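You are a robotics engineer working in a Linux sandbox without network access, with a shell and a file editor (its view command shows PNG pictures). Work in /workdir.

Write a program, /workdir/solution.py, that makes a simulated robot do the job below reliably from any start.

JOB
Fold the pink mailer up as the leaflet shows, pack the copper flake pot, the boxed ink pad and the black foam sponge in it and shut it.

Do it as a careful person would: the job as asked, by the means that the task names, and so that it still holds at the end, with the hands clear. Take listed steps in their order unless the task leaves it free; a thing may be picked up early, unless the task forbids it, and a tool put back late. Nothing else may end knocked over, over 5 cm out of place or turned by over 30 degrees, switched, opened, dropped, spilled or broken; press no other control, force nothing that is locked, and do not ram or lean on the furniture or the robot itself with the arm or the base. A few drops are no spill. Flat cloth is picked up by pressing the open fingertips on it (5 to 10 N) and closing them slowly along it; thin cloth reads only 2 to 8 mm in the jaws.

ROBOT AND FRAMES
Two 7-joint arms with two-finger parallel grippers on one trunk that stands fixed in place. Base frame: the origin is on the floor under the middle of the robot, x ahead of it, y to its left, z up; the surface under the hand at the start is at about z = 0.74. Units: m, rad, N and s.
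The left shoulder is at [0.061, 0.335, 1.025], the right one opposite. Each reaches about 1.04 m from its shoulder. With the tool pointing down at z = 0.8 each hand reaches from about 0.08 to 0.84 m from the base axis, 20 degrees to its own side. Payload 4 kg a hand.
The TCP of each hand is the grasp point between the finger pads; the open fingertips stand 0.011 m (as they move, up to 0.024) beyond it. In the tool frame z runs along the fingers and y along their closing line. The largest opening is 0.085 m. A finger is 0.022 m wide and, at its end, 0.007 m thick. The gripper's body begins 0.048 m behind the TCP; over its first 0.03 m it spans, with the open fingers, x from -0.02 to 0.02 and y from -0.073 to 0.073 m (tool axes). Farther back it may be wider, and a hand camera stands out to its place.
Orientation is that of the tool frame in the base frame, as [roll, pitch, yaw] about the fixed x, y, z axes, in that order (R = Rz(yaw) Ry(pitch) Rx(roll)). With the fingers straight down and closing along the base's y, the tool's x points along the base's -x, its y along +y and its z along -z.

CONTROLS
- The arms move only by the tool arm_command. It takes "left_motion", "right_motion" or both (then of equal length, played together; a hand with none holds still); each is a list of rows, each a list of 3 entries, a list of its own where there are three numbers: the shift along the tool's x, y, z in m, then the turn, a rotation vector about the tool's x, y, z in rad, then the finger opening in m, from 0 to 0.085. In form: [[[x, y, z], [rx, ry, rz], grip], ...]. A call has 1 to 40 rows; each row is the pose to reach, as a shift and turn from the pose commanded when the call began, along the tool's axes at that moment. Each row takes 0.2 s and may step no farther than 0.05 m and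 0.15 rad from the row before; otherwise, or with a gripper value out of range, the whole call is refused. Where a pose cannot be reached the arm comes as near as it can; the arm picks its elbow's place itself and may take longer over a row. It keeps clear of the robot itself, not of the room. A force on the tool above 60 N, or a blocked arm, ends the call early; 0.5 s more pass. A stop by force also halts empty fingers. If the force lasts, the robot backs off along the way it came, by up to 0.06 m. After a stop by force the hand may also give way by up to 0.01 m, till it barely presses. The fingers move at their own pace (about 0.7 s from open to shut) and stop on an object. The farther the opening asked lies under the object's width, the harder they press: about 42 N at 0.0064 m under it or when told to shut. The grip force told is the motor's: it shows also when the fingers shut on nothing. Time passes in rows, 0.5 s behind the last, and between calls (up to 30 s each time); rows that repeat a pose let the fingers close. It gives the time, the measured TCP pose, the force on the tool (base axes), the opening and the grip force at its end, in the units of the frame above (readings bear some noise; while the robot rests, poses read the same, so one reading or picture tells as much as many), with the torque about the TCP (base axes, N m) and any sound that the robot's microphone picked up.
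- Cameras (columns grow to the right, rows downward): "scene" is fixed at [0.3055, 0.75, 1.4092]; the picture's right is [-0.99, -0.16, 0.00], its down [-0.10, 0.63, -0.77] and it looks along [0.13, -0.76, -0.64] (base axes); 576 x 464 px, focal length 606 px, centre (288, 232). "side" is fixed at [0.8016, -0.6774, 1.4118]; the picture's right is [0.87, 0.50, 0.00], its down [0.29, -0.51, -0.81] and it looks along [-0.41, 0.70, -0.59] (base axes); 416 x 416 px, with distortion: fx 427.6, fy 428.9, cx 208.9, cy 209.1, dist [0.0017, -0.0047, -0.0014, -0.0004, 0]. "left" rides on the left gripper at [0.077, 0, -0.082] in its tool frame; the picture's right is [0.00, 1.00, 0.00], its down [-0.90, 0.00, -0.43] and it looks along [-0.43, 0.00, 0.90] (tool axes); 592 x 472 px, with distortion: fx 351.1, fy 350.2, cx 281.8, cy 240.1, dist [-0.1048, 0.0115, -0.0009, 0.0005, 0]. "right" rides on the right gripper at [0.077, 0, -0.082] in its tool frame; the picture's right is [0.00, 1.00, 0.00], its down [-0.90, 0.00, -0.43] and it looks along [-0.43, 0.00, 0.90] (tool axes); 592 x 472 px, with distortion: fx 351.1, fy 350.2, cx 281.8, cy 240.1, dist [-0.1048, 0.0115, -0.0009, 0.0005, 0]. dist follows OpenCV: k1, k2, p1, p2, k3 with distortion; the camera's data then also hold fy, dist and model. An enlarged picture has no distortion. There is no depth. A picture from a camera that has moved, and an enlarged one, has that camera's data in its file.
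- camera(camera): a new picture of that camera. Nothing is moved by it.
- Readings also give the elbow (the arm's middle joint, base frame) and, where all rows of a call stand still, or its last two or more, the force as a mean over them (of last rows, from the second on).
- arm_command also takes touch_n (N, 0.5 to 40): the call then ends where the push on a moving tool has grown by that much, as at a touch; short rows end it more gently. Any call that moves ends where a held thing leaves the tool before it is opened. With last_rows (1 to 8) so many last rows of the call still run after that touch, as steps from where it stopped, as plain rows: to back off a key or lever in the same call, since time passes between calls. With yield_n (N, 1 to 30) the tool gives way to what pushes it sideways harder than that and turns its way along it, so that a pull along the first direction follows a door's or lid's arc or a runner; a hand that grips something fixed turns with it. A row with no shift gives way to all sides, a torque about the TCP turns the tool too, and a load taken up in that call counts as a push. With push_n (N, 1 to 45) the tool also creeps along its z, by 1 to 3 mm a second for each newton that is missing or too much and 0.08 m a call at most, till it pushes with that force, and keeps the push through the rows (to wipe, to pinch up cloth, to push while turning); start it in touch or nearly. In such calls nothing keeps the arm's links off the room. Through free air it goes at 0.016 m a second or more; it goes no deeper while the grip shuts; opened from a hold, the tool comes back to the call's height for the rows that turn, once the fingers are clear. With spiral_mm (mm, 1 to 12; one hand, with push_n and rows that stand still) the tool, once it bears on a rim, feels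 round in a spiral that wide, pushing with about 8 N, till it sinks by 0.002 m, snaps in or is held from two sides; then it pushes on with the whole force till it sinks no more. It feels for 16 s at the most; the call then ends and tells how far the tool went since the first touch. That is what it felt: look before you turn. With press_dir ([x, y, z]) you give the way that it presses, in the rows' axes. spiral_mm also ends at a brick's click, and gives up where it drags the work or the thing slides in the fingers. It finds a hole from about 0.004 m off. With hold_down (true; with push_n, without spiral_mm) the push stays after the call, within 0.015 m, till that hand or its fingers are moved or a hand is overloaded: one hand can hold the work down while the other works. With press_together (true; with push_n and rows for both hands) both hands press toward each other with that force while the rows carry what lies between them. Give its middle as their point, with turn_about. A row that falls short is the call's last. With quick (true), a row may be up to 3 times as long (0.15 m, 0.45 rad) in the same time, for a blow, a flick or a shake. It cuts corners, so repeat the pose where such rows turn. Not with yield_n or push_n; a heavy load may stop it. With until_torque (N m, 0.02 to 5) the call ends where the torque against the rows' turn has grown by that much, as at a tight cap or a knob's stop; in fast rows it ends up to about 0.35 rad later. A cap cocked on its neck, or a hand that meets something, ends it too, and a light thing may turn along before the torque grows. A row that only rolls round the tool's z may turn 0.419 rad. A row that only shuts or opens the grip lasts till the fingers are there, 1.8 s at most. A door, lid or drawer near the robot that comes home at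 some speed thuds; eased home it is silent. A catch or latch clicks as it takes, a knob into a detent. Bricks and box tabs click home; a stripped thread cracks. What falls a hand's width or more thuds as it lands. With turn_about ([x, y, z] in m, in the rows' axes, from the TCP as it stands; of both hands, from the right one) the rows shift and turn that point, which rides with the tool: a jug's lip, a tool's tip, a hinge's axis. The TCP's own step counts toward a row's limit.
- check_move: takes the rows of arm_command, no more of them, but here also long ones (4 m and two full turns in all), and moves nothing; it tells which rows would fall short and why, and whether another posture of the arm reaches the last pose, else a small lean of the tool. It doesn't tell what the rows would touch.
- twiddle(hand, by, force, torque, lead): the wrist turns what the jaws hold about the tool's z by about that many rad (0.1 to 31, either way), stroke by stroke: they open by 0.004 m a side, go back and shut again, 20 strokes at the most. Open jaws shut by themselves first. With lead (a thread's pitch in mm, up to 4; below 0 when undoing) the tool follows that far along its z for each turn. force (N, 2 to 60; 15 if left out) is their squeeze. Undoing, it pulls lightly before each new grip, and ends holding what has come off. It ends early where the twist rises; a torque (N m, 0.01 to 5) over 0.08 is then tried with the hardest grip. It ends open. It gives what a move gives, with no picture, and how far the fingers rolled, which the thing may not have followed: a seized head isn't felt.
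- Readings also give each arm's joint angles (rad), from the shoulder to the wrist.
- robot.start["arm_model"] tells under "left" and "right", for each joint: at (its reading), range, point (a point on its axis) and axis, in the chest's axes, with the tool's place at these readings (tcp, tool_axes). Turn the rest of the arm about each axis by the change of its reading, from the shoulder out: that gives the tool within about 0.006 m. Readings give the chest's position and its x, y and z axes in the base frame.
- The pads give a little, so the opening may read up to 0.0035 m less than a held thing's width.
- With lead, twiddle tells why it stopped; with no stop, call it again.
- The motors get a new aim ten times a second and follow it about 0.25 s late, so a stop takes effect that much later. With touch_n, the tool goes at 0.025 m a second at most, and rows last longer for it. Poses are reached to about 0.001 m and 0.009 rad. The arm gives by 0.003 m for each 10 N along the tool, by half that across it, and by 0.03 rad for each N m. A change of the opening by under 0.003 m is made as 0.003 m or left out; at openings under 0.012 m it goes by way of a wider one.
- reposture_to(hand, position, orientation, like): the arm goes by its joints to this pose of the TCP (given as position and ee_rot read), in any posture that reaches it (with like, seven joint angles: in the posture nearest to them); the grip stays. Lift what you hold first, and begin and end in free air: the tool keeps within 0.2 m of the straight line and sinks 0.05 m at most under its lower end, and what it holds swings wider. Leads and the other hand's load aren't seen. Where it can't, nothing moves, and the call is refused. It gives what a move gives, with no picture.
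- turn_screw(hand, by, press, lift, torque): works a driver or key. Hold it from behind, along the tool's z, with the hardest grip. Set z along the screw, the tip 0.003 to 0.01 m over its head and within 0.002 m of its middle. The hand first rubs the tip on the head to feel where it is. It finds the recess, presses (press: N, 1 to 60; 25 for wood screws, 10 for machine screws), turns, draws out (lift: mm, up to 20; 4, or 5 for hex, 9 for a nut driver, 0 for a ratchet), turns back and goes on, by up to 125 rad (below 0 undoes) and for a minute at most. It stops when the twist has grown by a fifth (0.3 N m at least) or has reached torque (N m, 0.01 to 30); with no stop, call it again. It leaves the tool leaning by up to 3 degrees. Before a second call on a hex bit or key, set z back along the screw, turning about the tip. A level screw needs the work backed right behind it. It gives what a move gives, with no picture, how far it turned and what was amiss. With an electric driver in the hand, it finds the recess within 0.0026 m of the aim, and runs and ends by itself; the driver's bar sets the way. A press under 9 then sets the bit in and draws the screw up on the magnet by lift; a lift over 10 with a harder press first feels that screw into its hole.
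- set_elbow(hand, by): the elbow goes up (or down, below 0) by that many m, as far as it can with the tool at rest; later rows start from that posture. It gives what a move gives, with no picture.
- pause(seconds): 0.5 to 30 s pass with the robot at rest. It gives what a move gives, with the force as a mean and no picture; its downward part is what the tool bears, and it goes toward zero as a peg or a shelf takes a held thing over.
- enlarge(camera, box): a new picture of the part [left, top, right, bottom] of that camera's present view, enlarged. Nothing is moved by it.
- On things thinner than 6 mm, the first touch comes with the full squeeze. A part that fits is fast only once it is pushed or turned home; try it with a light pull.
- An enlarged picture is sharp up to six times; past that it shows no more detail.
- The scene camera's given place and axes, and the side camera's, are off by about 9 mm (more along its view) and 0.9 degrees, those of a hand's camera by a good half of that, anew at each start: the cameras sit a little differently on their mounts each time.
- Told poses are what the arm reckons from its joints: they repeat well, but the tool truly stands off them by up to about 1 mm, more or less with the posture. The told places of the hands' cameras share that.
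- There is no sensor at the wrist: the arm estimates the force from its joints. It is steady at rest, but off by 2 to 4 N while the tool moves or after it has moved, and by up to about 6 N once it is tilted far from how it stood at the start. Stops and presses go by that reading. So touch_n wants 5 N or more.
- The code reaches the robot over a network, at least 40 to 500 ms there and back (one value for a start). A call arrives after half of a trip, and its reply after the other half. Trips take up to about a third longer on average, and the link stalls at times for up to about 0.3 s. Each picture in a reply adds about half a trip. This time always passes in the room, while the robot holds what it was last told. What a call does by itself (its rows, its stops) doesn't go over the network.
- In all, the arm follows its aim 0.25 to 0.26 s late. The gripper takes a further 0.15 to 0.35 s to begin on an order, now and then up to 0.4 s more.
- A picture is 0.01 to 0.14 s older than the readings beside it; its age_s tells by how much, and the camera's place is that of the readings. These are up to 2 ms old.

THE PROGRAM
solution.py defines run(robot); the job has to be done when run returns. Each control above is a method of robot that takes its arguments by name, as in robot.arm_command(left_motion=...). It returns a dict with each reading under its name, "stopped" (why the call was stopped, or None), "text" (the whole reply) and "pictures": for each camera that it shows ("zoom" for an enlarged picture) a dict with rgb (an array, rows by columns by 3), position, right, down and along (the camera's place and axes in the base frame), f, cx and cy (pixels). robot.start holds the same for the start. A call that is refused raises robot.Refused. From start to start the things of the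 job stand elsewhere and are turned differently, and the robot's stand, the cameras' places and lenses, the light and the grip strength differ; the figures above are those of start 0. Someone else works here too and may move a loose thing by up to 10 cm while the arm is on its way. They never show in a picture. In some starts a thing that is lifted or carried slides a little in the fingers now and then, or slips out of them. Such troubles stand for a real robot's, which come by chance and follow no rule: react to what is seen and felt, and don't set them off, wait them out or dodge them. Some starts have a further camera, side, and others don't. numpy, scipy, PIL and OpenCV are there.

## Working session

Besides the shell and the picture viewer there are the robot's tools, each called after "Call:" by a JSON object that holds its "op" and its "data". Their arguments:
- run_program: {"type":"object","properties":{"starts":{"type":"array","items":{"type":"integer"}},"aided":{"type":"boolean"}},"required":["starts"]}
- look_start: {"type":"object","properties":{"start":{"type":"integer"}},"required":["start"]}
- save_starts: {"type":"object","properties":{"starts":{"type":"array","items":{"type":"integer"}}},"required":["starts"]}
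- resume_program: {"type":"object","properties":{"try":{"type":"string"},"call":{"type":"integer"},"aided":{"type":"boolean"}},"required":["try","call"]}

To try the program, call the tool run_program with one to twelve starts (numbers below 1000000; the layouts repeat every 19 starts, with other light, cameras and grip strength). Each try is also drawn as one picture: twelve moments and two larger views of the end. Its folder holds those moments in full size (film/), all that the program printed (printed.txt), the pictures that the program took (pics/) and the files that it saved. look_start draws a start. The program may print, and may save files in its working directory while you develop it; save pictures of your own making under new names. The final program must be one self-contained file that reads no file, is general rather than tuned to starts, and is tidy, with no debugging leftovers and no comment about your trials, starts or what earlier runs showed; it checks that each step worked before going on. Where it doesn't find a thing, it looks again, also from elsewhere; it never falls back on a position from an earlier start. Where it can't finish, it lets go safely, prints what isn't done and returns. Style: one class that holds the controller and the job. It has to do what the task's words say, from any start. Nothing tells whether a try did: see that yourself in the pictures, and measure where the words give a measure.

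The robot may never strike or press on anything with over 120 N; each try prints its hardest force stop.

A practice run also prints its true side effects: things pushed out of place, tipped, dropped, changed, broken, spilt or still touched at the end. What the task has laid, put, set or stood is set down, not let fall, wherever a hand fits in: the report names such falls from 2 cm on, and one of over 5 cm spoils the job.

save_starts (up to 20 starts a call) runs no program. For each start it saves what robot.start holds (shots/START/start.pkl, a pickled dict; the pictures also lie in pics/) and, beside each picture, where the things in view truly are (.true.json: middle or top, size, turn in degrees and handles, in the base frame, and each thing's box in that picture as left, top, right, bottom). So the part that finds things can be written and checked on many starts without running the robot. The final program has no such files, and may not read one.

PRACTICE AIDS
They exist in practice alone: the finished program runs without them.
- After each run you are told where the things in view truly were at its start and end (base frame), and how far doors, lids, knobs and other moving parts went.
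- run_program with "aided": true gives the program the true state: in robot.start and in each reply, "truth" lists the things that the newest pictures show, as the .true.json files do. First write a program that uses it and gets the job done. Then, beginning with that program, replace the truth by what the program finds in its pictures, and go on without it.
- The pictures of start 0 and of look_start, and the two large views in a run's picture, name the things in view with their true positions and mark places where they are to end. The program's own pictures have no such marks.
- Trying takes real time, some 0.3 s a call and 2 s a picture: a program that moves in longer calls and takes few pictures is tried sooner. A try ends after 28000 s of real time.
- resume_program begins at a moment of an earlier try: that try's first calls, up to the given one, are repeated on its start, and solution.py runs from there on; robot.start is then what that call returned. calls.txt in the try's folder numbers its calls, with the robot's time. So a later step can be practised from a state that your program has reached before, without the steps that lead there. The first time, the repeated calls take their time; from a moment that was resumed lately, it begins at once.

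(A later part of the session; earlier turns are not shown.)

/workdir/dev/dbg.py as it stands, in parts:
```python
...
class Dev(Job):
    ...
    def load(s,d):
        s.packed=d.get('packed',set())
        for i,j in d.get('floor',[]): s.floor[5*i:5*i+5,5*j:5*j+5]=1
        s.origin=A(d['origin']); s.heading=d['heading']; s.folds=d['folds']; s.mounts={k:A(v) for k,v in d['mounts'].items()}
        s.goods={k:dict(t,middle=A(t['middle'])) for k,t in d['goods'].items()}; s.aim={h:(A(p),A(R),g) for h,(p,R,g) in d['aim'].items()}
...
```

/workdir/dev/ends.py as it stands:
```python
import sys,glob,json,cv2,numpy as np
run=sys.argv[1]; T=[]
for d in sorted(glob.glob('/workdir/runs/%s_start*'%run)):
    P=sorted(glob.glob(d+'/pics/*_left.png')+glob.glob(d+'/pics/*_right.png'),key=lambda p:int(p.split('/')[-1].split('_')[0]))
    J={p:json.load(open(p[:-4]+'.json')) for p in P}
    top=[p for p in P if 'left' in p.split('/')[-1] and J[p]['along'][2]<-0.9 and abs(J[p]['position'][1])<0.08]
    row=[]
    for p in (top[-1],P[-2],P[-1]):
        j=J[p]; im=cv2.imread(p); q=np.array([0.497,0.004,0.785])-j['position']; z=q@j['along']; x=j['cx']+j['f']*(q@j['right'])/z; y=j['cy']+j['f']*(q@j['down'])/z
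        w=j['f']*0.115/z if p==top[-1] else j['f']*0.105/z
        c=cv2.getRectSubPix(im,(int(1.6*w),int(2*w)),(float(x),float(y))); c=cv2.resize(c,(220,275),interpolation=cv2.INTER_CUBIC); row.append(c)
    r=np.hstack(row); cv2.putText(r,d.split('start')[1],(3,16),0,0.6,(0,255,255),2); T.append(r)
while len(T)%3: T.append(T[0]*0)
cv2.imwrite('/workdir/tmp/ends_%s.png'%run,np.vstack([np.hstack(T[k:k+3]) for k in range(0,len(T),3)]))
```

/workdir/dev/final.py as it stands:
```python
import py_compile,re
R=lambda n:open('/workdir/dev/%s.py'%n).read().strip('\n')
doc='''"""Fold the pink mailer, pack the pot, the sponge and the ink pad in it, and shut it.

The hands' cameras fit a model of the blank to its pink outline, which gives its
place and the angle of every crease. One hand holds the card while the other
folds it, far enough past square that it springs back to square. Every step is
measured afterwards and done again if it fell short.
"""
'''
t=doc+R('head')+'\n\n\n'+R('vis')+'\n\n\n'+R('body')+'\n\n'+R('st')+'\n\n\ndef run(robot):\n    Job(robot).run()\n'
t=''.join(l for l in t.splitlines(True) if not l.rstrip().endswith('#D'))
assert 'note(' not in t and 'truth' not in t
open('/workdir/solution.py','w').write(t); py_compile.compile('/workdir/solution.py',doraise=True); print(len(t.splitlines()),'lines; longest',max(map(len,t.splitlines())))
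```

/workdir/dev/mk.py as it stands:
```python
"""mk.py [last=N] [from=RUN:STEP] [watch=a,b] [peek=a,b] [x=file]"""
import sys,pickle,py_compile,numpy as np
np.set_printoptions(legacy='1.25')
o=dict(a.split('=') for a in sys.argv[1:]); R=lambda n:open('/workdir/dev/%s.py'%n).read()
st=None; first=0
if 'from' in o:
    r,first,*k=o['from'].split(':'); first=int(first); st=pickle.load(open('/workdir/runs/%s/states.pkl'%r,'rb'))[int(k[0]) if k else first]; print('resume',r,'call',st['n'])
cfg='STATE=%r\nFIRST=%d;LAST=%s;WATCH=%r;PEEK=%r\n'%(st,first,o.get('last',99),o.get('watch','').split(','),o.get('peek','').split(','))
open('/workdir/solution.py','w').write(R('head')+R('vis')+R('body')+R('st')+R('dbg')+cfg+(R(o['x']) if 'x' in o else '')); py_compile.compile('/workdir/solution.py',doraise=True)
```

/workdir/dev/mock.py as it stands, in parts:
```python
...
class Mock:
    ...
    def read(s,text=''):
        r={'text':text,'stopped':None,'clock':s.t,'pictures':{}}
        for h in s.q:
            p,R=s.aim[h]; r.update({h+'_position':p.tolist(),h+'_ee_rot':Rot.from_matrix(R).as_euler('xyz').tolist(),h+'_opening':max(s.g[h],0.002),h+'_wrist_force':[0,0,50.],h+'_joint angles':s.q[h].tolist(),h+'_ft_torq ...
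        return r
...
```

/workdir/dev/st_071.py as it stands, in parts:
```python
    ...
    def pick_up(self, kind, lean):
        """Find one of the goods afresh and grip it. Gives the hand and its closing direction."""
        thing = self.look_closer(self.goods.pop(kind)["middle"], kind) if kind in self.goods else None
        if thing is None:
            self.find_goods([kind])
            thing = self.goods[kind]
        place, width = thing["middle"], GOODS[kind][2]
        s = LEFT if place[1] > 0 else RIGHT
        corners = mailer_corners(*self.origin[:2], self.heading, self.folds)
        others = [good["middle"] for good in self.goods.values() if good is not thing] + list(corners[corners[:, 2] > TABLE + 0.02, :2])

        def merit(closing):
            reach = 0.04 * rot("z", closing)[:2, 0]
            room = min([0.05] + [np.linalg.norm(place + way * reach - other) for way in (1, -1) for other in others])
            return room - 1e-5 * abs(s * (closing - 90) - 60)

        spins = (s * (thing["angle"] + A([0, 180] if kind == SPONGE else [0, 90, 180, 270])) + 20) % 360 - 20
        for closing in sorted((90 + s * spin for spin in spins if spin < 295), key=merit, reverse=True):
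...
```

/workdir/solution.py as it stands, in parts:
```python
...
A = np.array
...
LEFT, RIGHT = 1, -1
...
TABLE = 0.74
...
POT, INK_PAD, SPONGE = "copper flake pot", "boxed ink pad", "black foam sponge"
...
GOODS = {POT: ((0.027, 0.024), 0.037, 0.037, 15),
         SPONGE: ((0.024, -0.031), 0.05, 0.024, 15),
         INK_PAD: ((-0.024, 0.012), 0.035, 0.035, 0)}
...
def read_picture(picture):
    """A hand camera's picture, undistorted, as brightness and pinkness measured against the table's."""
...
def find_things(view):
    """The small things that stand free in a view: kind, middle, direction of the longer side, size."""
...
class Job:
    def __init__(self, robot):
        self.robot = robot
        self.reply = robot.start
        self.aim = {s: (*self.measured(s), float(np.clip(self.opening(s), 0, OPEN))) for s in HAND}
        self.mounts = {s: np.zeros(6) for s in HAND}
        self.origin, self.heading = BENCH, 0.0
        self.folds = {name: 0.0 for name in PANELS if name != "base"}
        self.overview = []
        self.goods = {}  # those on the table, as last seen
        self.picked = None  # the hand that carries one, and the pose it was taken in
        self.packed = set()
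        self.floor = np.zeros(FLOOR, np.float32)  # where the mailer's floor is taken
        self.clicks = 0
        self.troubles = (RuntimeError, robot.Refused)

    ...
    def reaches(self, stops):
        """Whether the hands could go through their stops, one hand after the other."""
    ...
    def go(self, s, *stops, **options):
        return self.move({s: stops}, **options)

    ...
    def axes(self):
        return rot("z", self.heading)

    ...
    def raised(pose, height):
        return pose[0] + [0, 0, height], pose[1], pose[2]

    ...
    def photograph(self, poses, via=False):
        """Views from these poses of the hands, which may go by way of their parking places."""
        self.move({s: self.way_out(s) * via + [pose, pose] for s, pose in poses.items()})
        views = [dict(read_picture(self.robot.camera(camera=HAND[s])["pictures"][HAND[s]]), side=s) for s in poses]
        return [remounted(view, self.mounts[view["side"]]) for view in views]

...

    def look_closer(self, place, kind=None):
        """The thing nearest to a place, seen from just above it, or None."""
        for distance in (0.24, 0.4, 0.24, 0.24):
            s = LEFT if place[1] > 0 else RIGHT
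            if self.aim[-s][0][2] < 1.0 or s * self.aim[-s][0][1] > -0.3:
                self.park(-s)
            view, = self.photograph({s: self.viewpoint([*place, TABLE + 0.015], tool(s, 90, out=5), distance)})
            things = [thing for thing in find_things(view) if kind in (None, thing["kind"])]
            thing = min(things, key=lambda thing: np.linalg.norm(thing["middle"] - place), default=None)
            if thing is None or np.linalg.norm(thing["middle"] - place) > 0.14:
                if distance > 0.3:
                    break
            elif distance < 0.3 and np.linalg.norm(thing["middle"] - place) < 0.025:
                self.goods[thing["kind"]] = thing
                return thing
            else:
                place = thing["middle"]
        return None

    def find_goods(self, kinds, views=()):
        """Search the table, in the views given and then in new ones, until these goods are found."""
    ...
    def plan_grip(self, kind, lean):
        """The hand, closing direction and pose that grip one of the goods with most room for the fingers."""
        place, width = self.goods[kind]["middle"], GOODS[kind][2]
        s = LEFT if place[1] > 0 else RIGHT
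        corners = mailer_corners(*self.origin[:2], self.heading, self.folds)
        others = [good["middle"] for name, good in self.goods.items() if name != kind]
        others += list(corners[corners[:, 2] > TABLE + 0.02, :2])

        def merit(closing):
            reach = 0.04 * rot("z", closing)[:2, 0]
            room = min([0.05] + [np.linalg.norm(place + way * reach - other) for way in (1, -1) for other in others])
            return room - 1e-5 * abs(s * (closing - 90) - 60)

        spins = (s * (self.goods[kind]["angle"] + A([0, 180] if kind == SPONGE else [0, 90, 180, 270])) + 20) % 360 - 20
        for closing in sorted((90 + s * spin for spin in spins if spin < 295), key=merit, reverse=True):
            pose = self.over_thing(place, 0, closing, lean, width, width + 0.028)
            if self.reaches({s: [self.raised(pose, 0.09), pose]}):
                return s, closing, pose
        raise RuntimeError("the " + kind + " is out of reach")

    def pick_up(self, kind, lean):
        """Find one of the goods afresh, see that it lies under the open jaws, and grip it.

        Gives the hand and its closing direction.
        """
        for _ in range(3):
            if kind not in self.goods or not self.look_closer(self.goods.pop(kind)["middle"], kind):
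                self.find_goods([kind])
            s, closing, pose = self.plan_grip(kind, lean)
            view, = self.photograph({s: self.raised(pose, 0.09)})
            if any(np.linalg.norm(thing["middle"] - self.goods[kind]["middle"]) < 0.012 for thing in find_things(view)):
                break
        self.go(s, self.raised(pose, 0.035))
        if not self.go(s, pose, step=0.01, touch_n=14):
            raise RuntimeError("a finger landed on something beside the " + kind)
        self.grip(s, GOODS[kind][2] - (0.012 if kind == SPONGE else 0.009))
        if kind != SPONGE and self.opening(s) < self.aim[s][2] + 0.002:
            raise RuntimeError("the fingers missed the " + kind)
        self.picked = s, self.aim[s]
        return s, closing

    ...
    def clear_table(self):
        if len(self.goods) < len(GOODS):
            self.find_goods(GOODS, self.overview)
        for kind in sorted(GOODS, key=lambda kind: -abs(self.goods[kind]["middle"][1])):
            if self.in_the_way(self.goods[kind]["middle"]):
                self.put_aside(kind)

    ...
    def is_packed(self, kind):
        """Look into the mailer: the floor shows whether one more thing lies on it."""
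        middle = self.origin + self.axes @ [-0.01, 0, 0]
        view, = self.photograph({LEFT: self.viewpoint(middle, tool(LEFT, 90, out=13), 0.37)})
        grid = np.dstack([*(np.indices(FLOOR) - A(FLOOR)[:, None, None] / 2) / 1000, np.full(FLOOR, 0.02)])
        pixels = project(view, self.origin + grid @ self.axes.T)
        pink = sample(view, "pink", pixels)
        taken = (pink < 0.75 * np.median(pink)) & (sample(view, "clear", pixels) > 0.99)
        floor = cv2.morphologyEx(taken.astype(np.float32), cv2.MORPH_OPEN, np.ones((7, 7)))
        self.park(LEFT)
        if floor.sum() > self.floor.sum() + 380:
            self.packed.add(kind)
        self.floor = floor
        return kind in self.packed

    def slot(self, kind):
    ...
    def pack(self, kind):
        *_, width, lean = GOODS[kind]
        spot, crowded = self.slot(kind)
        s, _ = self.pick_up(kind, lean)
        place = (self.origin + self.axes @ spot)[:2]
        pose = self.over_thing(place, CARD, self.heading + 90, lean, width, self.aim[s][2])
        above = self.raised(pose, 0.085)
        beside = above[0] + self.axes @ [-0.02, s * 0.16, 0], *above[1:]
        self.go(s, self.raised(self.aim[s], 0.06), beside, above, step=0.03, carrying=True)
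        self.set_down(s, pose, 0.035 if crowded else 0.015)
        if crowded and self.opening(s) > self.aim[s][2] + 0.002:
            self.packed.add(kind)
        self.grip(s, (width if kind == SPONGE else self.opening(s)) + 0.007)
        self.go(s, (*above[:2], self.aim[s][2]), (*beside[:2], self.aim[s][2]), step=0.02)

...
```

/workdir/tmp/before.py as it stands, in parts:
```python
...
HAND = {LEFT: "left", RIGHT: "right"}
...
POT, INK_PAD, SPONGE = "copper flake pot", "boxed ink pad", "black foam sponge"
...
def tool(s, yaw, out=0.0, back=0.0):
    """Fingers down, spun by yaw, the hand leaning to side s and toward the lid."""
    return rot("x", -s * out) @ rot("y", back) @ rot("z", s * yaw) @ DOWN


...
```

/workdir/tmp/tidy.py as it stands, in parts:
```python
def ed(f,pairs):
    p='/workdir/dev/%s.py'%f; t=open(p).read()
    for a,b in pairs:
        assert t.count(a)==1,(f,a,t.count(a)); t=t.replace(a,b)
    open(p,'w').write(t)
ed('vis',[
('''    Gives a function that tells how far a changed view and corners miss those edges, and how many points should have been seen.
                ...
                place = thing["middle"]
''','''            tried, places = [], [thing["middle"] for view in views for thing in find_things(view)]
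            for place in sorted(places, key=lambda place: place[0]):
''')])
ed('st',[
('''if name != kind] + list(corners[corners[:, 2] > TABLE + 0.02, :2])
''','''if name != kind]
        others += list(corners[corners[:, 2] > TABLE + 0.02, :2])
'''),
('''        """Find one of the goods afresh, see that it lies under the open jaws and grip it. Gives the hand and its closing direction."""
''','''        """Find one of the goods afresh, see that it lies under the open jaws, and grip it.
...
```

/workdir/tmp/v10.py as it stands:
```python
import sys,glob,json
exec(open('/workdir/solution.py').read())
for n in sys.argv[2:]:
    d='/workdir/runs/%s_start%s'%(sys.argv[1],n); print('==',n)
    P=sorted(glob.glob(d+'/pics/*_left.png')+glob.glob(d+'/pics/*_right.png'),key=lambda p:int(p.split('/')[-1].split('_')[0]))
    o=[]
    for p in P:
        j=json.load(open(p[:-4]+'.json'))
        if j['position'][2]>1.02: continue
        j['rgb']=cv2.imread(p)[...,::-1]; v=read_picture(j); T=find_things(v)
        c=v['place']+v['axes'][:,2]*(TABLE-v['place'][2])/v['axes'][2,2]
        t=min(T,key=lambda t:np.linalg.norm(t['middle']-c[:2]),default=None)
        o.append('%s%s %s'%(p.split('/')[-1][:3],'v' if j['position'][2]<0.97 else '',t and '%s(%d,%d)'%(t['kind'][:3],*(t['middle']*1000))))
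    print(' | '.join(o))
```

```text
truly, parts that move: pink mailer right front ear turns from 90 (shut) to 0 (open) degrees: -0 at the start, -34.1 to 172 on the way, 89.5 at the end; pink mailer left back ear turns from 90 (shut) to 0 (open) degrees: 0 at the start, -1.4 to 172 on the way, 89.5 at the end; pink mailer left lid wing turns from 90 (shut) to 0 (open) degrees: 0 at the start, -2.7 to 172 on the way, 95 at the end; pink mailer front wall turns from 90 (shut) to 0 (open) degrees: 0 at the start, 0 to 150.1 on the way, 89.4 at the end; pink mailer left outer wall turns from 90 (shut) to 0 (open) degrees: -0 at the start, -0 to 90.4 on the way, 89.6 at the end; pink mailer left wall top turns from 90 (shut) to 0 (open) degrees: 0 at the start, 0 to 98.1 on the way, 91.9 at the end; pink mailer left inner wall turns from 90 (shut) to 0 (open) degrees: 0 at the start, 0 to 108 on the way, 87.4 at the end; pink mailer back wall turns from 90 (shut) to 0 (open) degrees: -0 at the start, -0 to 136.2 on the way, 90.6 at the end
While trying to clear room round the blank: the fingers missed the boxed ink pad
The mailer is folded, packed and shut.

start 901234: the program ran to its end; ended at 850 s after 419 calls; force stops 0; side effects: none; picture: runs/074_start901234/film.png
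truly, at the start (base frame, m): pink mailer middle [0.531, -0.001, 0.741], turned 111.0 degrees; copper flake pot middle [0.393, 0.274, 0.756], turned -165.0 degrees; pink mailer inside top [0.528, -0.002, 0.743], turned 111.0 degrees; boxed ink pad middle [0.404, -0.306, 0.751], turned -76.0 degrees; black foam sponge middle [0.489, -0.265, 0.749]; pink mailer right wall top middle [0.475, 0.149, 0.741], turned to 0.0 degrees (shut 90.0, open 0.0); pink mailer right inner wall middle [0.463, 0.181, 0.741], turned to 0.0 degrees (shut 90.0, open 0.0); pink mailer right outer wall middle [0.487, 0.116, 0.741], turned to -0.0 degrees (shut 90.0, open 0.0); pink mailer right front ear middle [0.572, 0.137, 0.741], turned to -0.0 degrees (shut 90.0, open 0.0); pink mailer right back ear middle [0.41, 0.076, 0.741], turned to 0.0 degrees (shut 90.0, open 0.0); pink mailer front wall middle [0.613, 0.03, 0.741], turned to 0.0 degrees (shut 90.0, open 0.0); pink mailer left inner wall middle [0.6, -0.182, 0.741], turned to 0.0 degrees (shut 90.0, open 0.0); pink mailer back wall middle [0.449, -0.032, 0.741], turned to -0.0 degrees (shut 90.0, open 0.0); pink mailer left wall top middle [0.588, -0.15, 0.741], turned to 0.0 degrees (shut 90.0, open 0.0); pink mailer left back ear middle [0.491, -0.139, 0.741], turned to 0.0 degrees (shut 90.0, open 0.0); pink mailer left lid wing middle [0.405, -0.161, 0.741], turned to 0.0 degrees (shut 90.0, open 0.0)
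truly, at the end (base frame, m): pink mailer middle [0.509, 0.006, 0.741], turned -88.0 degrees; copper flake pot middle [0.53, 0.03, 0.759], turned -180.0 degrees; pink mailer inside top [0.513, 0.006, 0.743], turned -88.0 degrees; boxed ink pad middle [0.479, 0.018, 0.754], turned 1.0 degrees; black foam sponge middle [0.537, -0.024, 0.752]; pink mailer left wall top middle [0.506, 0.096, 0.804], turned to 91.4 degrees (shut 90.0, open 0.0); pink mailer right wall top middle [0.513, -0.084, 0.804], turned to 91.9 degrees (shut 90.0, open 0.0); pink mailer left front ear middle [0.474, 0.095, 0.772], turned to 89.5 degrees (shut 90.0, open 0.0); pink mailer left outer wall middle [0.505, 0.1, 0.773], turned to 89.6 degrees (shut 90.0, open 0.0); pink mailer left inner wall middle [0.506, 0.093, 0.773], turned to 87.9 degrees (shut 90.0, open 0.0); pink mailer left lid wing middle [0.508, 0.086, 0.78], turned to 95.0 degrees (shut 90.0, open 0.0); pink mailer right front ear middle [0.481, -0.085, 0.772], turned to 89.5 degrees (shut 90.0, open 0.0); pink mailer left back ear middle [0.537, 0.098, 0.771], turned to 89.5 degrees (shut 90.0, open 0.0); pink mailer right outer wall middle [0.513, -0.087, 0.773], turned to 89.6 degrees (shut 90.0, open 0.0); pink mailer right inner wall middle [0.513, -0.08, 0.773], turned to 87.5 degrees (shut 90.0, open 0.0); pink mailer right lid wing middle [0.514, -0.073, 0.78], turned to 95.5 degrees (shut 90.0, open 0.0)
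truly, parts that move: pink mailer right wall top turns from 90 (shut) to 0 (open) degrees: 0 at the start, 0 to 93.1 on the way, 91.9 at the end; pink mailer right inner wall turns from 90 (shut) to 0 (open) degrees: 0 at the start, 0 to 122.4 on the way, 87.5 at the end; pink mailer right outer wall turns from 90 (shut) to 0 (open) degrees: -0 at the start, -0 to 94 on the way, 89.6 at the end; pink mailer right front ear turns from 90 (shut) to 0 (open) degrees: -0 at the start, -36.1 to 172 on the way, 89.5 at the end; pink mailer right back ear turns from 90 (shut) to 0 (open) degrees: 0 at the start, -0.6 to 172 on the way, 89.5 at the end; pink mailer front wall turns from 90 (shut) to 0 (open) degrees: 0 at the start, 0 to 150.7 on the way, 89.2 at the end; pink mailer left inner wall turns from 90 (shut) to 0 (open) degrees: 0 at the start, 0 to 109 on the way, 87.9 at the end; pink mailer back wall turns from 90 (shut) to 0 (open) degrees: -0 at the start, -0.2 to 136.2 on the way, 90.4 at the end
While trying to pack the boxed ink pad: stopped in row 4 (right hand): the held thing left the tool; the commanded pose is now the measured one
The mailer is folded, packed and shut.
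```

```bash
cd /workdir; python3 dev/ends.py 074; python3 tmp/v10.py 074 114 115 77777; python3 tmp/v10.py 073 105; ls runs/074_start114/pics/*.png | sed 's/.*\///' | tr '\n' ' ' | tail -c 900
```

```text
== 114
035 box(295,-326) | 038 cop(353,313) | 042 bla(456,-273) | 045 box(295,-327) | 048v box(289,-326) | 061 box(360,-416) | 065 cop(353,313) | 068v cop(353,315) | 081 cop(362,418) | 085 bla(456,-273) | 088v bla(457,-271) | 100 bla(480,-437) | 356 cop(362,417) | 359v cop(363,419) | 379 bla(480,-437) | 382v bla(481,-434) | 402 box(361,-418) | 405v box(355,-416) | 427 None | 436 cop(369,-342)
== 115
034 cop(453,393) | 038 bla(536,-195) | 047 box(400,-228) | 050 cop(453,392) | 054v cop(452,397) | 066 cop(363,419) | 070 box(399,-229) | 074v box(390,-225) | 087 box(383,-417) | 089 bla(536,-195) | 092v bla(532,-190) | 105 bla(625,-415) | 337 cop(363,419) | 340v cop(363,416) | 368 cop(364,419) | 372v cop(363,416) | 398 bla(625,-415) | 401v bla(622,-412) | 421 box(384,-415) | 424v box(374,-414)
== 77777
034 box(330,-412) | 038 cop(367,276) | 042 bla(417,-361) | 044 bla(417,-362) | 047v box(337,-403) | 050 bla(417,-361) | 053v box(337,-405) | 055 bla(417,-362) | 059v box(337,-403) | 072 bla(439,-464) | 075 cop(367,276) | 079v None | 081 cop(367,276) | 085v None | 087 cop(367,276) | 091v cop(378,277) | 103 cop(356,425) | 339 cop(356,425) | 342v cop(369,427) | 373 cop(354,428) | 376v cop(366,430) | 397 bla(439,-463) | 400v bla(442,-462) | 420 box(330,-413) | 423v box(334,-410)
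== 105
036 box(335,-407) | 040 cop(366,277) | 044 bla(422,-356) | 046 bla(423,-356) | 050v bla(421,-353) | 063 bla(444,-459) | 066 cop(367,277) | 070v None | 073 cop(366,277) | 076v None | 079 cop(366,277) | 082v None | 094 cop(356,426) | 325 cop(356,425) | 328v cop(369,427) | 364 cop(353,430) | 367v cop(367,432) | 387 bla(444,-458) | 390v bla(442,-455) | 410 box(335,-407) | 413v box(331,-402)
eft.png 370_right.png 374_left.png 379_right.png 382_right.png 393_left.png 394_right.png 397_left.png 402_right.png 405_right.png 417_left.png 418_right.png 422_left.png 427_right.png 429_right.png 432_left.png 433_right.png 436_right.png 439_left.png 440_right.png 444_left.png 445_right.png 448_left.png 449_right.png 452_left.png 453_right.png 456_left.png 457_right.png 460_left.png 461_right.png 468_left.png 469_right.png 472_left.png 478_left.png 479_right.png 482_left.png 483_right.png 487_left.png 488_right.png 491_left.png 492_right.png 495_left.png 496_right.png 499_left.png 500_right.png 503_left.png 504_right.png 511_left.png 512_right.png 515_left.png 521_left.png 522_right.png 525_left.png 526_right.png 529_left.png 530_right.png 533_left.png 534_right.png 538_left.png 539_right.png 542_left.png 543_right.png 546_left.png 547_right.png 553_left.png 554_right.png 557_left.png 
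```

View /workdir/tmp/ends_074.png

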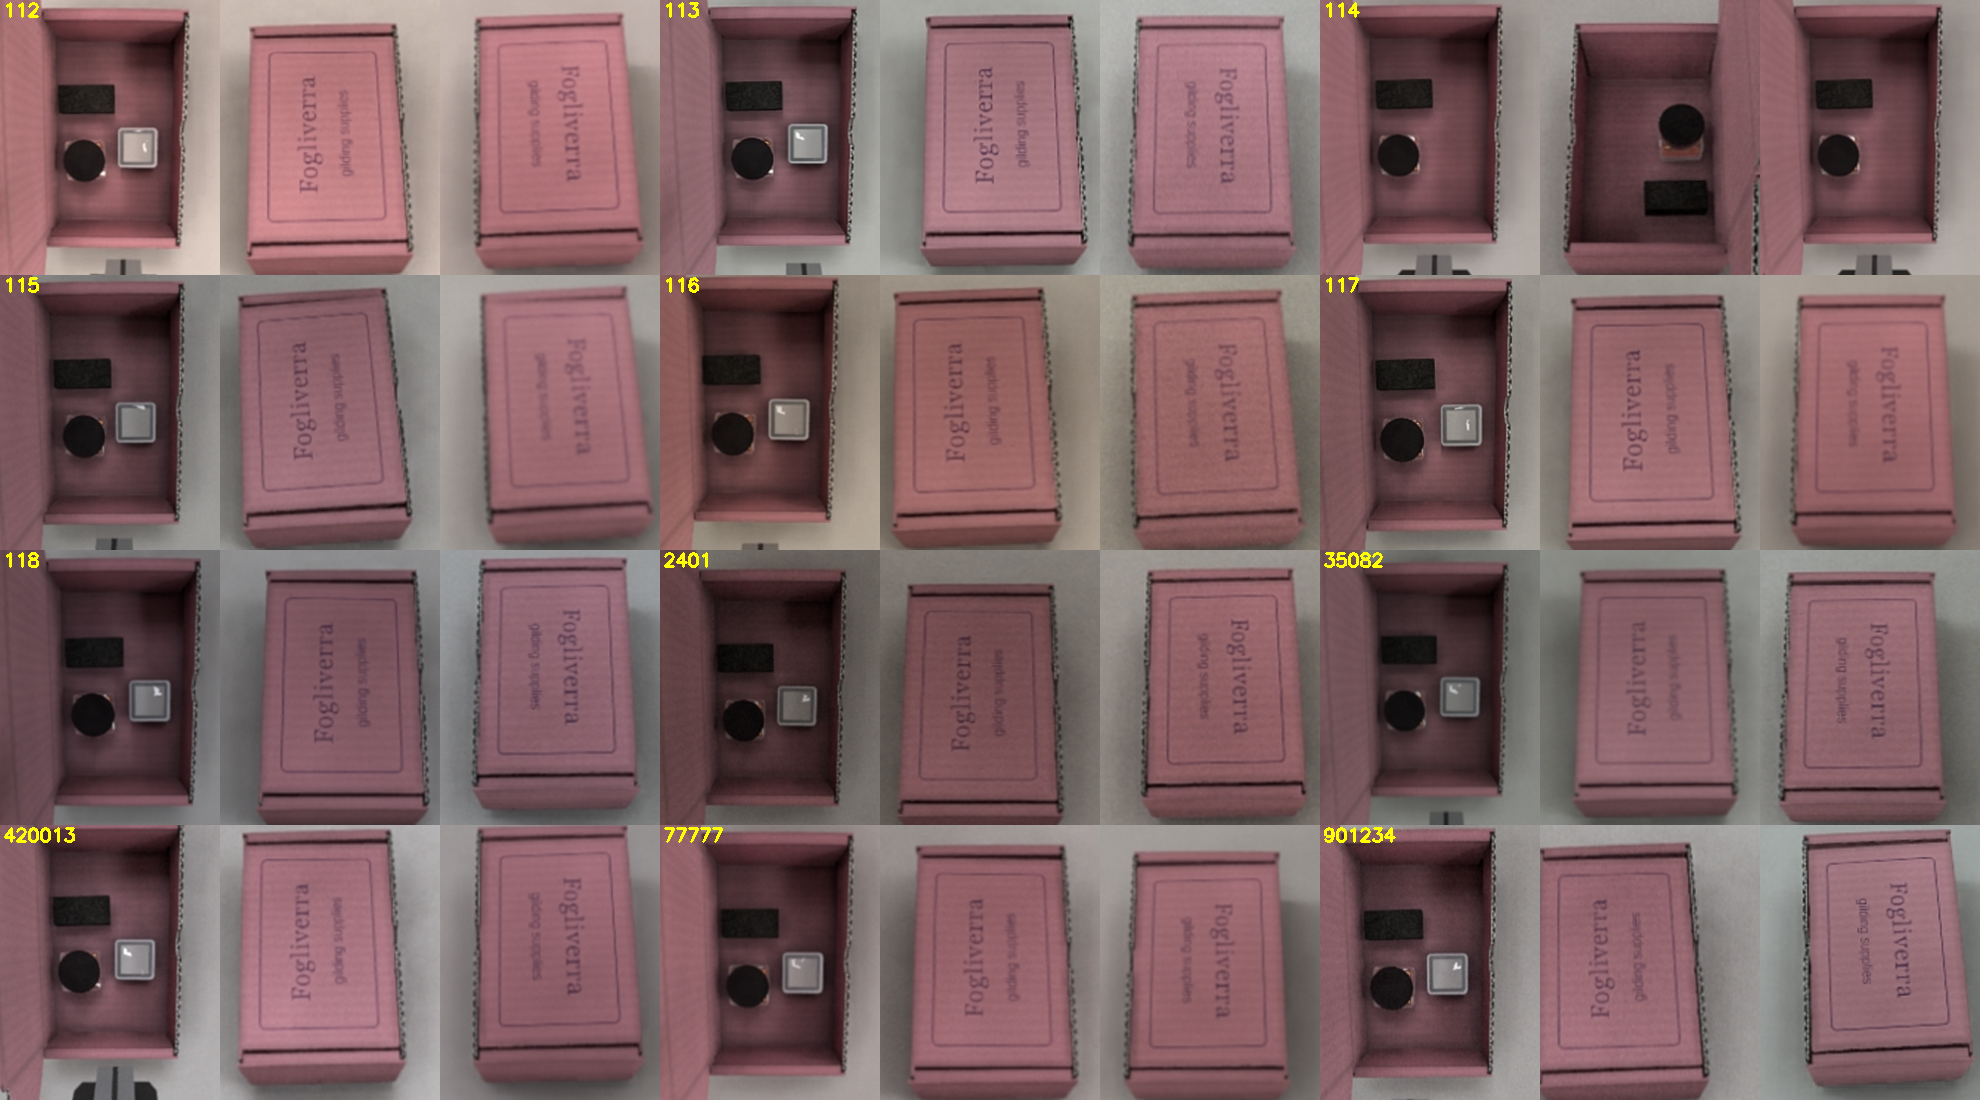

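```bash
cd /workdir && python3 - <<'E'
import json
exec(open('/workdir/solution.py').read())
L=[]
for r,n in (('074_start114','427_right'),('074_start114','429_right'),('074_start114','436_right'),('074_start114','402_right'),('074_start77777','339_left'),('074_start77777','342_left'),('074_start77777','079_left'),('074_start77777','047_right')):
    p='runs/%s/pics/%s'%(r,n); j=json.load(open(p+'.json')); im=cv2.imread(p+'.png'); j['rgb']=im[...,::-1]
    print(r,n,[(t['kind'][:3],np.round(t['middle']*1000),round(t['angle']),round(t['width']*1000),round(t['length']*1000)) for t in find_things(read_picture(j))])
    L.append(cv2.resize(im,(480,384)))
cv2.imwrite('tmp/a.png',np.vstack([np.hstack(L[:4]),np.hstack(L[4:])]))
E
python3 - <<'E'
import json
T=json.load(open('/workdir/start0/pics/000_scene.true.json')) if __import__('os').path.exists('/workdir/start0/pics/000_scene.true.json') else None
import glob
f=glob.glob('/workdir/shots/1/**/*scene*.true.json',recursive=True); T=json.load(open(f[0]))
for t in (T if isinstance(T,list) else T.get('things',T)):
    if not t['name'].startswith('pink'): print(t)
E
```

```text
074_start114 427_right []
074_start114 429_right [('bla', array([ 371., -342.]), 40, 24, 38)]
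074_start114 436_right [('cop', array([ 369., -343.]), 36, 28, 38)]
074_start114 402_right [('box', array([ 362., -419.]), 47, 37, 40)]
074_start77777 339_left [('cop', array([357., 425.]), 22, 41, 41)]
074_start77777 342_left [('cop', array([369., 428.]), 22, 42, 48)]
074_start77777 079_left []
074_start77777 047_right [('box', array([ 338., -404.]), 73, 36, 42)]
{'name': 'copper flake pot', 'centre': [0.45, 0.391, 0.756], 'size': [0.038, 0.037, 0.032], 'yaw': -172.0, 'tilt': 0, 'foot_top_z': [0.74, 0.772], 'box': [233, 345, 262, 376]}
{'name': 'boxed ink pad', 'centre': [0.396, -0.233, 0.751], 'size': [0.035, 0.035, 0.022], 'yaw': 68.0, 'tilt': 0, 'foot_top_z': [0.74, 0.762]}
{'name': 'black foam sponge', 'centre': [0.531, -0.199, 0.749], 'corners': [[0.508, -0.183, 0.752], [0.532, -0.227, 0.752], [0.553, -0.215, 0.752], [0.529, -0.172, 0.751]], 'top_z': 0.757, 'box': [395, 127, 409, 150]}
```

View /workdir/tmp/a.png

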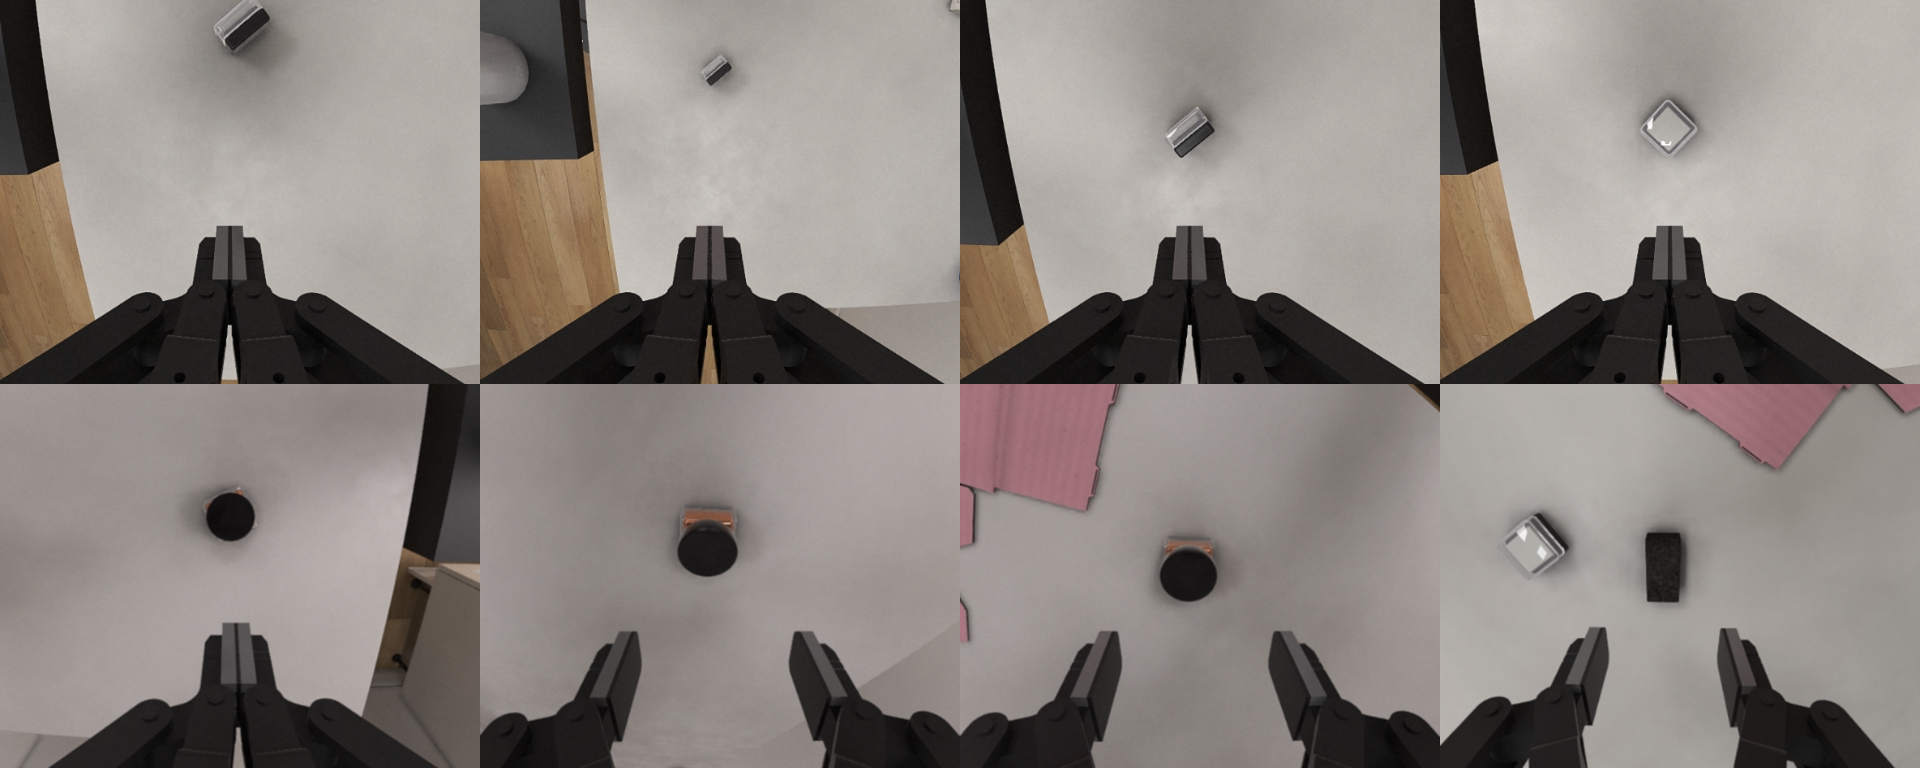

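```bash
cd /workdir && mkdir -p dev/bak074 && cp dev/{head,vis,body,st}.py dev/bak074/ && cat > tmp/ed2.py <<'E'
exec(open('/workdir/tmp/tidy.py').read().split("ed('vis'")[0])
ed('body',[
('''        self.picked = None  # the hand''','''        self.clutter = []  # where other small things stand
        self.picked = None  # the hand'''),
('''    def look_closer(self, place, kind=None):
        """The thing nearest to a place, seen from just above it, or None."""
        for distance in (0.24, 0.4, 0.24, 0.24):
''','''    def is_stray(self, thing):
        """Whether a thing lies outside the mailer, where no other is known to."""
        known = self.clutter + [good["middle"] for good in self.goods.values()]
        inside = all(np.abs((thing["middle"] - self.origin[:2]) @ self.axes[:2, :2]) < [0.06, 0.095])
        return not inside and all(np.linalg.norm(thing["middle"] - place) > 0.03 for place in known)

    def look_closer(self, place, kind=None):
        """The thing nearest to a place, seen from just above it, or None.

        A thing that has tumbled may look like another kind, so a stray one stands in if a wider look shows no better.
        """
        for look, distance in enumerate((0.24, 0.4, 0.24, 0.24)):
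'''),
('''            things = [thing for thing in find_things(view) if kind in (None, thing["kind"])]
''','''            strays = list(filter(self.is_stray, find_things(view)))
            things = [thing for thing in strays if kind in (None, thing["kind"])]
            if look and not things:
                things = [dict(thing, kind=kind) for thing in strays]
'''),
('''            tried, places = [], [thing["middle"] for view in views for thing in find_things(view)]
            for place in sorted(places, key=lambda place: place[0]):
                known = tried + [good["middle"] for good in self.goods.values()]
                inside = all(np.abs((place - self.origin[:2]) @ self.axes[:2, :2]) < [0.06, 0.095])
                near = np.hypot(place[0], abs(place[1]) - 0.2) < 0.75
                if near and not inside and all(np.linalg.norm(place - other) > 0.035 for other in known):
                    tried.append(place)
                    self.look_closer(place)
''','''            tried, things = [], [thing for view in views for thing in find_things(view)]
            for thing in sorted(things, key=lambda thing: thing["middle"][0]):
                place = thing["middle"]
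                near = np.hypot(place[0], abs(place[1]) - 0.2) < 0.75
                if near and self.is_stray(thing) and all(np.linalg.norm(place - other) > 0.035 for other in tried):
                    tried.append(place)
                    self.look_closer(place, kinds[0] if len(kinds) == 1 else None)
''')])
ed('st',[
('''        place, width = self.goods[kind]["middle"], GOODS[kind][2]
        s = LEFT if place[1] > 0 else RIGHT
''','''        thing = self.goods[kind]
        place, width = thing["middle"], GOODS[kind][2]
        s = LEFT if place[1] > 0 else RIGHT
        easiest = 120 if lean and place[0] < 0.42 else 60  # the spin that keeps the wrist off the shoulder
'''),
('''abs(s * (closing - 90) - 60)''','''abs(s * (closing - 90) - easiest)'''),
('''        spins = (s * (self.goods[kind]["angle"] + A([0, 180] if kind == SPONGE else [0, 90, 180, 270])) + 20) % 360 - 20
''','''        on_its_side = thing["length"] > 1.2 * thing["width"]
        turns = [0, 180] if kind == SPONGE else [90, 270] if on_its_side else [0, 90, 180, 270]
        spins = (s * (thing["angle"] + A(turns)) + 20) % 360 - 20
'''),
('''if self.reaches({s: [self.raised(pose, 0.09), pose]}):
                return s, closing, pose''','''if self.reaches({s: [self.raised(pose, 0.11), pose]}):
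                return s, closing, pose'''),
('''self.photograph({s: self.raised(pose, 0.09)})''','''self.photograph({s: self.raised(pose, 0.11)})'''),
('''< 0.012 for thing in''','''< 0.014 for thing in'''),
('''        if len(self.goods) < len(GOODS):
            self.find_goods(GOODS, self.overview)
''','''        if not self.goods:
            self.find_goods(GOODS, self.overview)
            things = [thing for view in self.overview for thing in find_things(view)]
            self.clutter = [thing["middle"] for thing in things if self.is_stray(thing)]
        elif len(self.goods) < len(GOODS):
            self.find_goods([kind for kind in GOODS if kind not in self.goods])
'''),
('''            self.packed.add(kind)
        self.floor = floor
''','''            self.packed.add(kind)
        self.floor = floor
        self.goods = {name: good for name, good in self.goods.items() if name not in self.packed}
'''),
('''        self.go(s, self.raised(self.aim[s], 0.06), beside, above, step=0.03, carrying=True)
''','''        self.go(s, self.raised(self.aim[s], 0.04), self.raised(beside, -0.045), beside, above, step=0.03, carrying=True)
''')])
E
python3 tmp/ed2.py && python3 dev/final.py && cat > tmp/v11.py <<'E'
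import sys,glob,json
from multiprocessing import Pool
exec(open('/workdir/solution.py').read())
def one(d):
    P=sorted(glob.glob(d+'/pics/*_left.png')+glob.glob(d+'/pics/*_right.png'),key=lambda p:int(p.split('/')[-1].split('_')[0])); o=[]; ov=[]
    P=[p for p in P if not p.split('/')[-1].startswith('000')]
    for k,p in enumerate(P):
        j=json.load(open(p[:-4]+'.json'))
        if not(0.97<j['position'][2]<1.02 or k<4): continue
        j['rgb']=cv2.imread(p)[...,::-1]; v=read_picture(j); T=find_things(v)
        if k<4: ov+=T; continue
        r=v['axes']@[0,-0.22,1]; c=v['place']+r*(TABLE-v['place'][2])/r[2]
        o+=[t for t in T if np.linalg.norm(t['middle']-c[:2])<0.03]
    G={}
    for t in o: G.setdefault(t['kind'],t['middle'])
    return d,o,[(t['kind'][:3],np.round(t['middle']*1000).astype(int).tolist(),int(1000*min(np.linalg.norm(t['middle']-g) for g in G.values()))) for t in ov]
if __name__=='__main__':
    R=Pool(4).map(one,sorted(glob.glob('/workdir/runs/07[34]_start*')))
    for k in GOODS: print(k,np.round(np.percentile([t['length']/t['width'] for r in R for t in r[1] if t['kind']==k],[0,50,90,97,99,100]),2))
    for d,o,ov in R: print(d.split('start')[1],max([x[2] for x in ov if x[2]<=30]),[x for x in ov if x[2]>30])
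E
python3 tmp/v11.py; grep -n "" runs/074_start114/calls.txt | sed -n 355,385p | cut -d: -f2 | tr '\n' ';'
```

```text
1196 lines; longest 120
copper flake pot [1.   1.   1.01 1.03 1.06 1.35]
black foam sponge [1.51 1.99 2.07 2.13 2.13 2.14]
boxed ink pad [1.   1.03 1.09 1.12 1.17 1.2 ]
100 10 []
101 9 []
102 7 []
103 18 []
104 8 []
105 9 []
106 8 []
107 10 []
108 8 []
109 8 []
110 14 []
111 14 []
112 7 []
113 11 []
114 8 []
115 11 []
116 14 []
117 15 []
118 18 []
2401 13 []
35082 4 []
420013 18 []
77777 12 []
901234 12 []
355 783.5 s arm_command;356 783.8 s camera;357 785.4 s arm_command;358 787.5 s arm_command;359 789.8 s arm_command;360 792.0 s arm_command;361 793.8 s arm_command;362 795.2 s arm_command;363 796.4 s arm_command;364 799.6 s arm_command;365 800.7 s reposture_to;366 801.8 s reposture_to;367 804.4 s arm_command;368 804.7 s camera;369 805.2 s camera;370 807.8 s arm_command;371 810.6 s arm_command;372 810.9 s camera;373 814.4 s arm_command;374 816.1 s reposture_to;375 817.2 s reposture_to;376 819.2 s arm_command;377 819.5 s camera;378 821.6 s arm_command;379 821.9 s camera;380 824.6 s arm_command;381 829.3 s arm_command;382 829.6 s camera;383 830.1 s camera;384 834.5 s arm_command;385 838.7 s arm_command;
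```

```bash
cd /workdir && cat > dev/x13.py <<'E'
STATE.update(n=373,origin=[0.495,0.0,0.74],heading=0.0,mounts={1:[0.]*6,-1:[0.]*6},goods={INK_PAD:dict(kind=INK_PAD,middle=[0.361,-0.418],angle=47,width=.037,length=.04)},
  aim={h:([0.42,h*0.36,1.02],tool(h,90).tolist(),0.0) for h in HAND})
E
python3 dev/mk.py from=071_start38:14 x=x13
```

```text
resume 071_start38 call 327
```

Call:
{"op": "resume_program", "data": {"try": "074_start114", "call": 373, "aided": true}}

```text
start 114: the program ran to its end; ended at 1022 s after 83 calls; force stops 1, the hardest at 60 N; side effects: none; picture: runs/075_start114/film.png
truly, at the start (base frame, m): pink mailer middle [0.384, -0.021, 0.741], turned -110.0 degrees; copper flake pot middle [0.349, 0.314, 0.756], turned 162.0 degrees; pink mailer inside top [0.388, -0.022, 0.743], turned -110.0 degrees; boxed ink pad middle [0.294, -0.332, 0.751], turned 137.0 degrees; black foam sponge middle [0.456, -0.274, 0.749]; pink mailer left back ear middle [0.505, 0.058, 0.741], turned to 0.0 degrees (shut 90.0, open 0.0); pink mailer left inner wall middle [0.451, 0.162, 0.741], turned to 0.0 degrees (shut 90.0, open 0.0); pink mailer left wall top middle [0.439, 0.13, 0.741], turned to 0.0 degrees (shut 90.0, open 0.0); pink mailer left outer wall middle [0.427, 0.097, 0.741], turned to -0.0 degrees (shut 90.0, open 0.0); pink mailer left lid wing middle [0.584, 0.018, 0.741], turned to 0.0 degrees (shut 90.0, open 0.0); pink mailer right lid wing middle [0.512, -0.179, 0.741], turned to 0.0 degrees (shut 90.0, open 0.0); pink mailer back wall middle [0.467, -0.051, 0.741], turned to -0.0 degrees (shut 90.0, open 0.0); pink mailer left front ear middle [0.342, 0.117, 0.741], turned to -0.0 degrees (shut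 90.0, open 0.0); pink mailer right back ear middle [0.426, -0.158, 0.741], turned to 0.0 degrees (shut 90.0, open 0.0); pink mailer lid middle [0.548, -0.08, 0.741], turned to -0.0 degrees (shut 90.0, open 0.0); pink mailer tuck flap middle [0.626, -0.109, 0.741], turned to -0.0 degrees (shut 90.0, open 0.0)
truly, at the end (base frame, m): pink mailer middle [0.502, 0.004, 0.741], turned -89.0 degrees; copper flake pot middle [0.526, 0.026, 0.759], turned 93.0 degrees; pink mailer inside top [0.506, 0.004, 0.743], turned -89.0 degrees; boxed ink pad middle [0.474, 0.014, 0.76], turned -68.0 degrees; black foam sponge middle [0.524, -0.029, 0.752]; pink mailer left wall top middle [0.5, 0.094, 0.805], turned to 89.1 degrees (shut 90.0, open 0.0); pink mailer right wall top middle [0.505, -0.086, 0.804], turned to 92.7 degrees (shut 90.0, open 0.0); pink mailer left front ear middle [0.468, 0.093, 0.772], turned to 89.5 degrees (shut 90.0, open 0.0); pink mailer left outer wall middle [0.5, 0.098, 0.773], turned to 89.6 degrees (shut 90.0, open 0.0); pink mailer right front ear middle [0.473, -0.087, 0.772], turned to 89.5 degrees (shut 90.0, open 0.0); pink mailer left lid wing middle [0.501, 0.084, 0.782], turned to 95.7 degrees (shut 90.0, open 0.0); pink mailer left inner wall middle [0.5, 0.09, 0.774], turned to 90.3 degrees (shut 90.0, open 0.0); pink mailer right outer wall middle [0.505, -0.089, 0.773], turned to 89.6 degrees (shut 90.0, open 0.0); pink mailer left back ear middle [0.531, 0.095, 0.772], turned to 89.5 degrees (shut 90.0, open 0.0); pink mailer right lid wing middle [0.505, -0.076, 0.782], turned to 95.8 degrees (shut 90.0, open 0.0); pink mailer right inner wall middle [0.505, -0.082, 0.773], turned to 86.7 degrees (shut 90.0, open 0.0)
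truly, parts that move: pink mailer left back ear turns from 90 (shut) to 0 (open) degrees: 0 at the start, -1.3 to 172 on the way, 89.5 at the end; pink mailer left inner wall turns from 90 (shut) to 0 (open) degrees: 0 at the start, 0 to 108.8 on the way, 90.3 at the end; pink mailer left wall top turns from 90 (shut) to 0 (open) degrees: 0 at the start, 0 to 98.9 on the way, 89.1 at the end; pink mailer left outer wall turns from 90 (shut) to 0 (open) degrees: -0 at the start, -0 to 90.4 on the way, 89.6 at the end; pink mailer left lid wing turns from 90 (shut) to 0 (open) degrees: 0 at the start, -0.2 to 172 on the way, 95.7 at the end; pink mailer right lid wing turns from 90 (shut) to 0 (open) degrees: 0 at the start, -0.9 to 172 on the way, 95.8 at the end; pink mailer back wall turns from 90 (shut) to 0 (open) degrees: -0 at the start, -0 to 136.4 on the way, 90.2 at the end; pink mailer left front ear turns from 90 (shut) to 0 (open) degrees: -0 at the start, -38 to 172 on the way, 89.5 at the end
0 again; The mailer is folded, packed and shut.
```

```bash
cd /workdir && cat runs/075*/log.txt | cut -c1-200; python3 dev/final.py
```

```text
14 pack the boxed ink pad #373 t=814
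   thing none
   locate #395 met 0.70 at[497 2] -1 err[1.6 1.8] -0.9 Lfe=94/90 Lo=93/90 Rfe=94/90 Ro=85/90 Rt=88/93 Ri=91/87
   contents 3347.0 ('coppe', '[25 22 19]') ('boxed', '[-27 10 20]') ('black', '[21 -33 12]')
15 fold the tuck flap and the right wing #399 t=864
   wing #412 r[57 -43 128] e[-0 -1 -0] F[-1 -2 -0] g8.5
   locate #418 met 0.61 at[497 1] -0 err[3.4 2.0] -0.1 tuck=51/57 Rfe=94/90 Ro=85/90 Rt=88/93 Ri=91/87 Rw=97
   locate #421 met 0.77 at[499 -3] 1 err[5.2 -2.1] 1.4 tuck=54/57 Lo=88 Rfe=94/90 Ro=92/90 Rt=88/93 Ri=91/87 Rw=98/96
16 fold the left wing #422 t=923
   wing #432 l[52 44 128] e[0 1 1] F[-1 6 3] g9.2
   locate #438 met 0.66 at[498 3] -0 err[-0.4 0.6] -1.1 F=96? Lfe=94/90 Lo=92/90 Lw=97 Ro=86/90 Rt=88/93
17 shut the lid #439 t=970
   lid75 #448 l[-31 30 81] e[-1 -0 1] F[-1 3 2] g44.9 r[0 -97 63] e[1 2 20] F[-7 -3 36] g85.5
   home #449 l[-49 30 64] e[0 -0 0] F[-2 2 1] g61.2 r[0 -97 63] e[1 2 20] F[-7 -3 36] g85.5
   locate #455 met 0.83 at[505 6] 2 err[2.8 1.7] 0.9 lid=94? tuck=89? Lfe=94/90 Rfe=94/90 Ro=85/90 Rt=88/93 Ri=91/87 Rw=95
The mailer is folded, packed and shut.
1196 lines; longest 120
```

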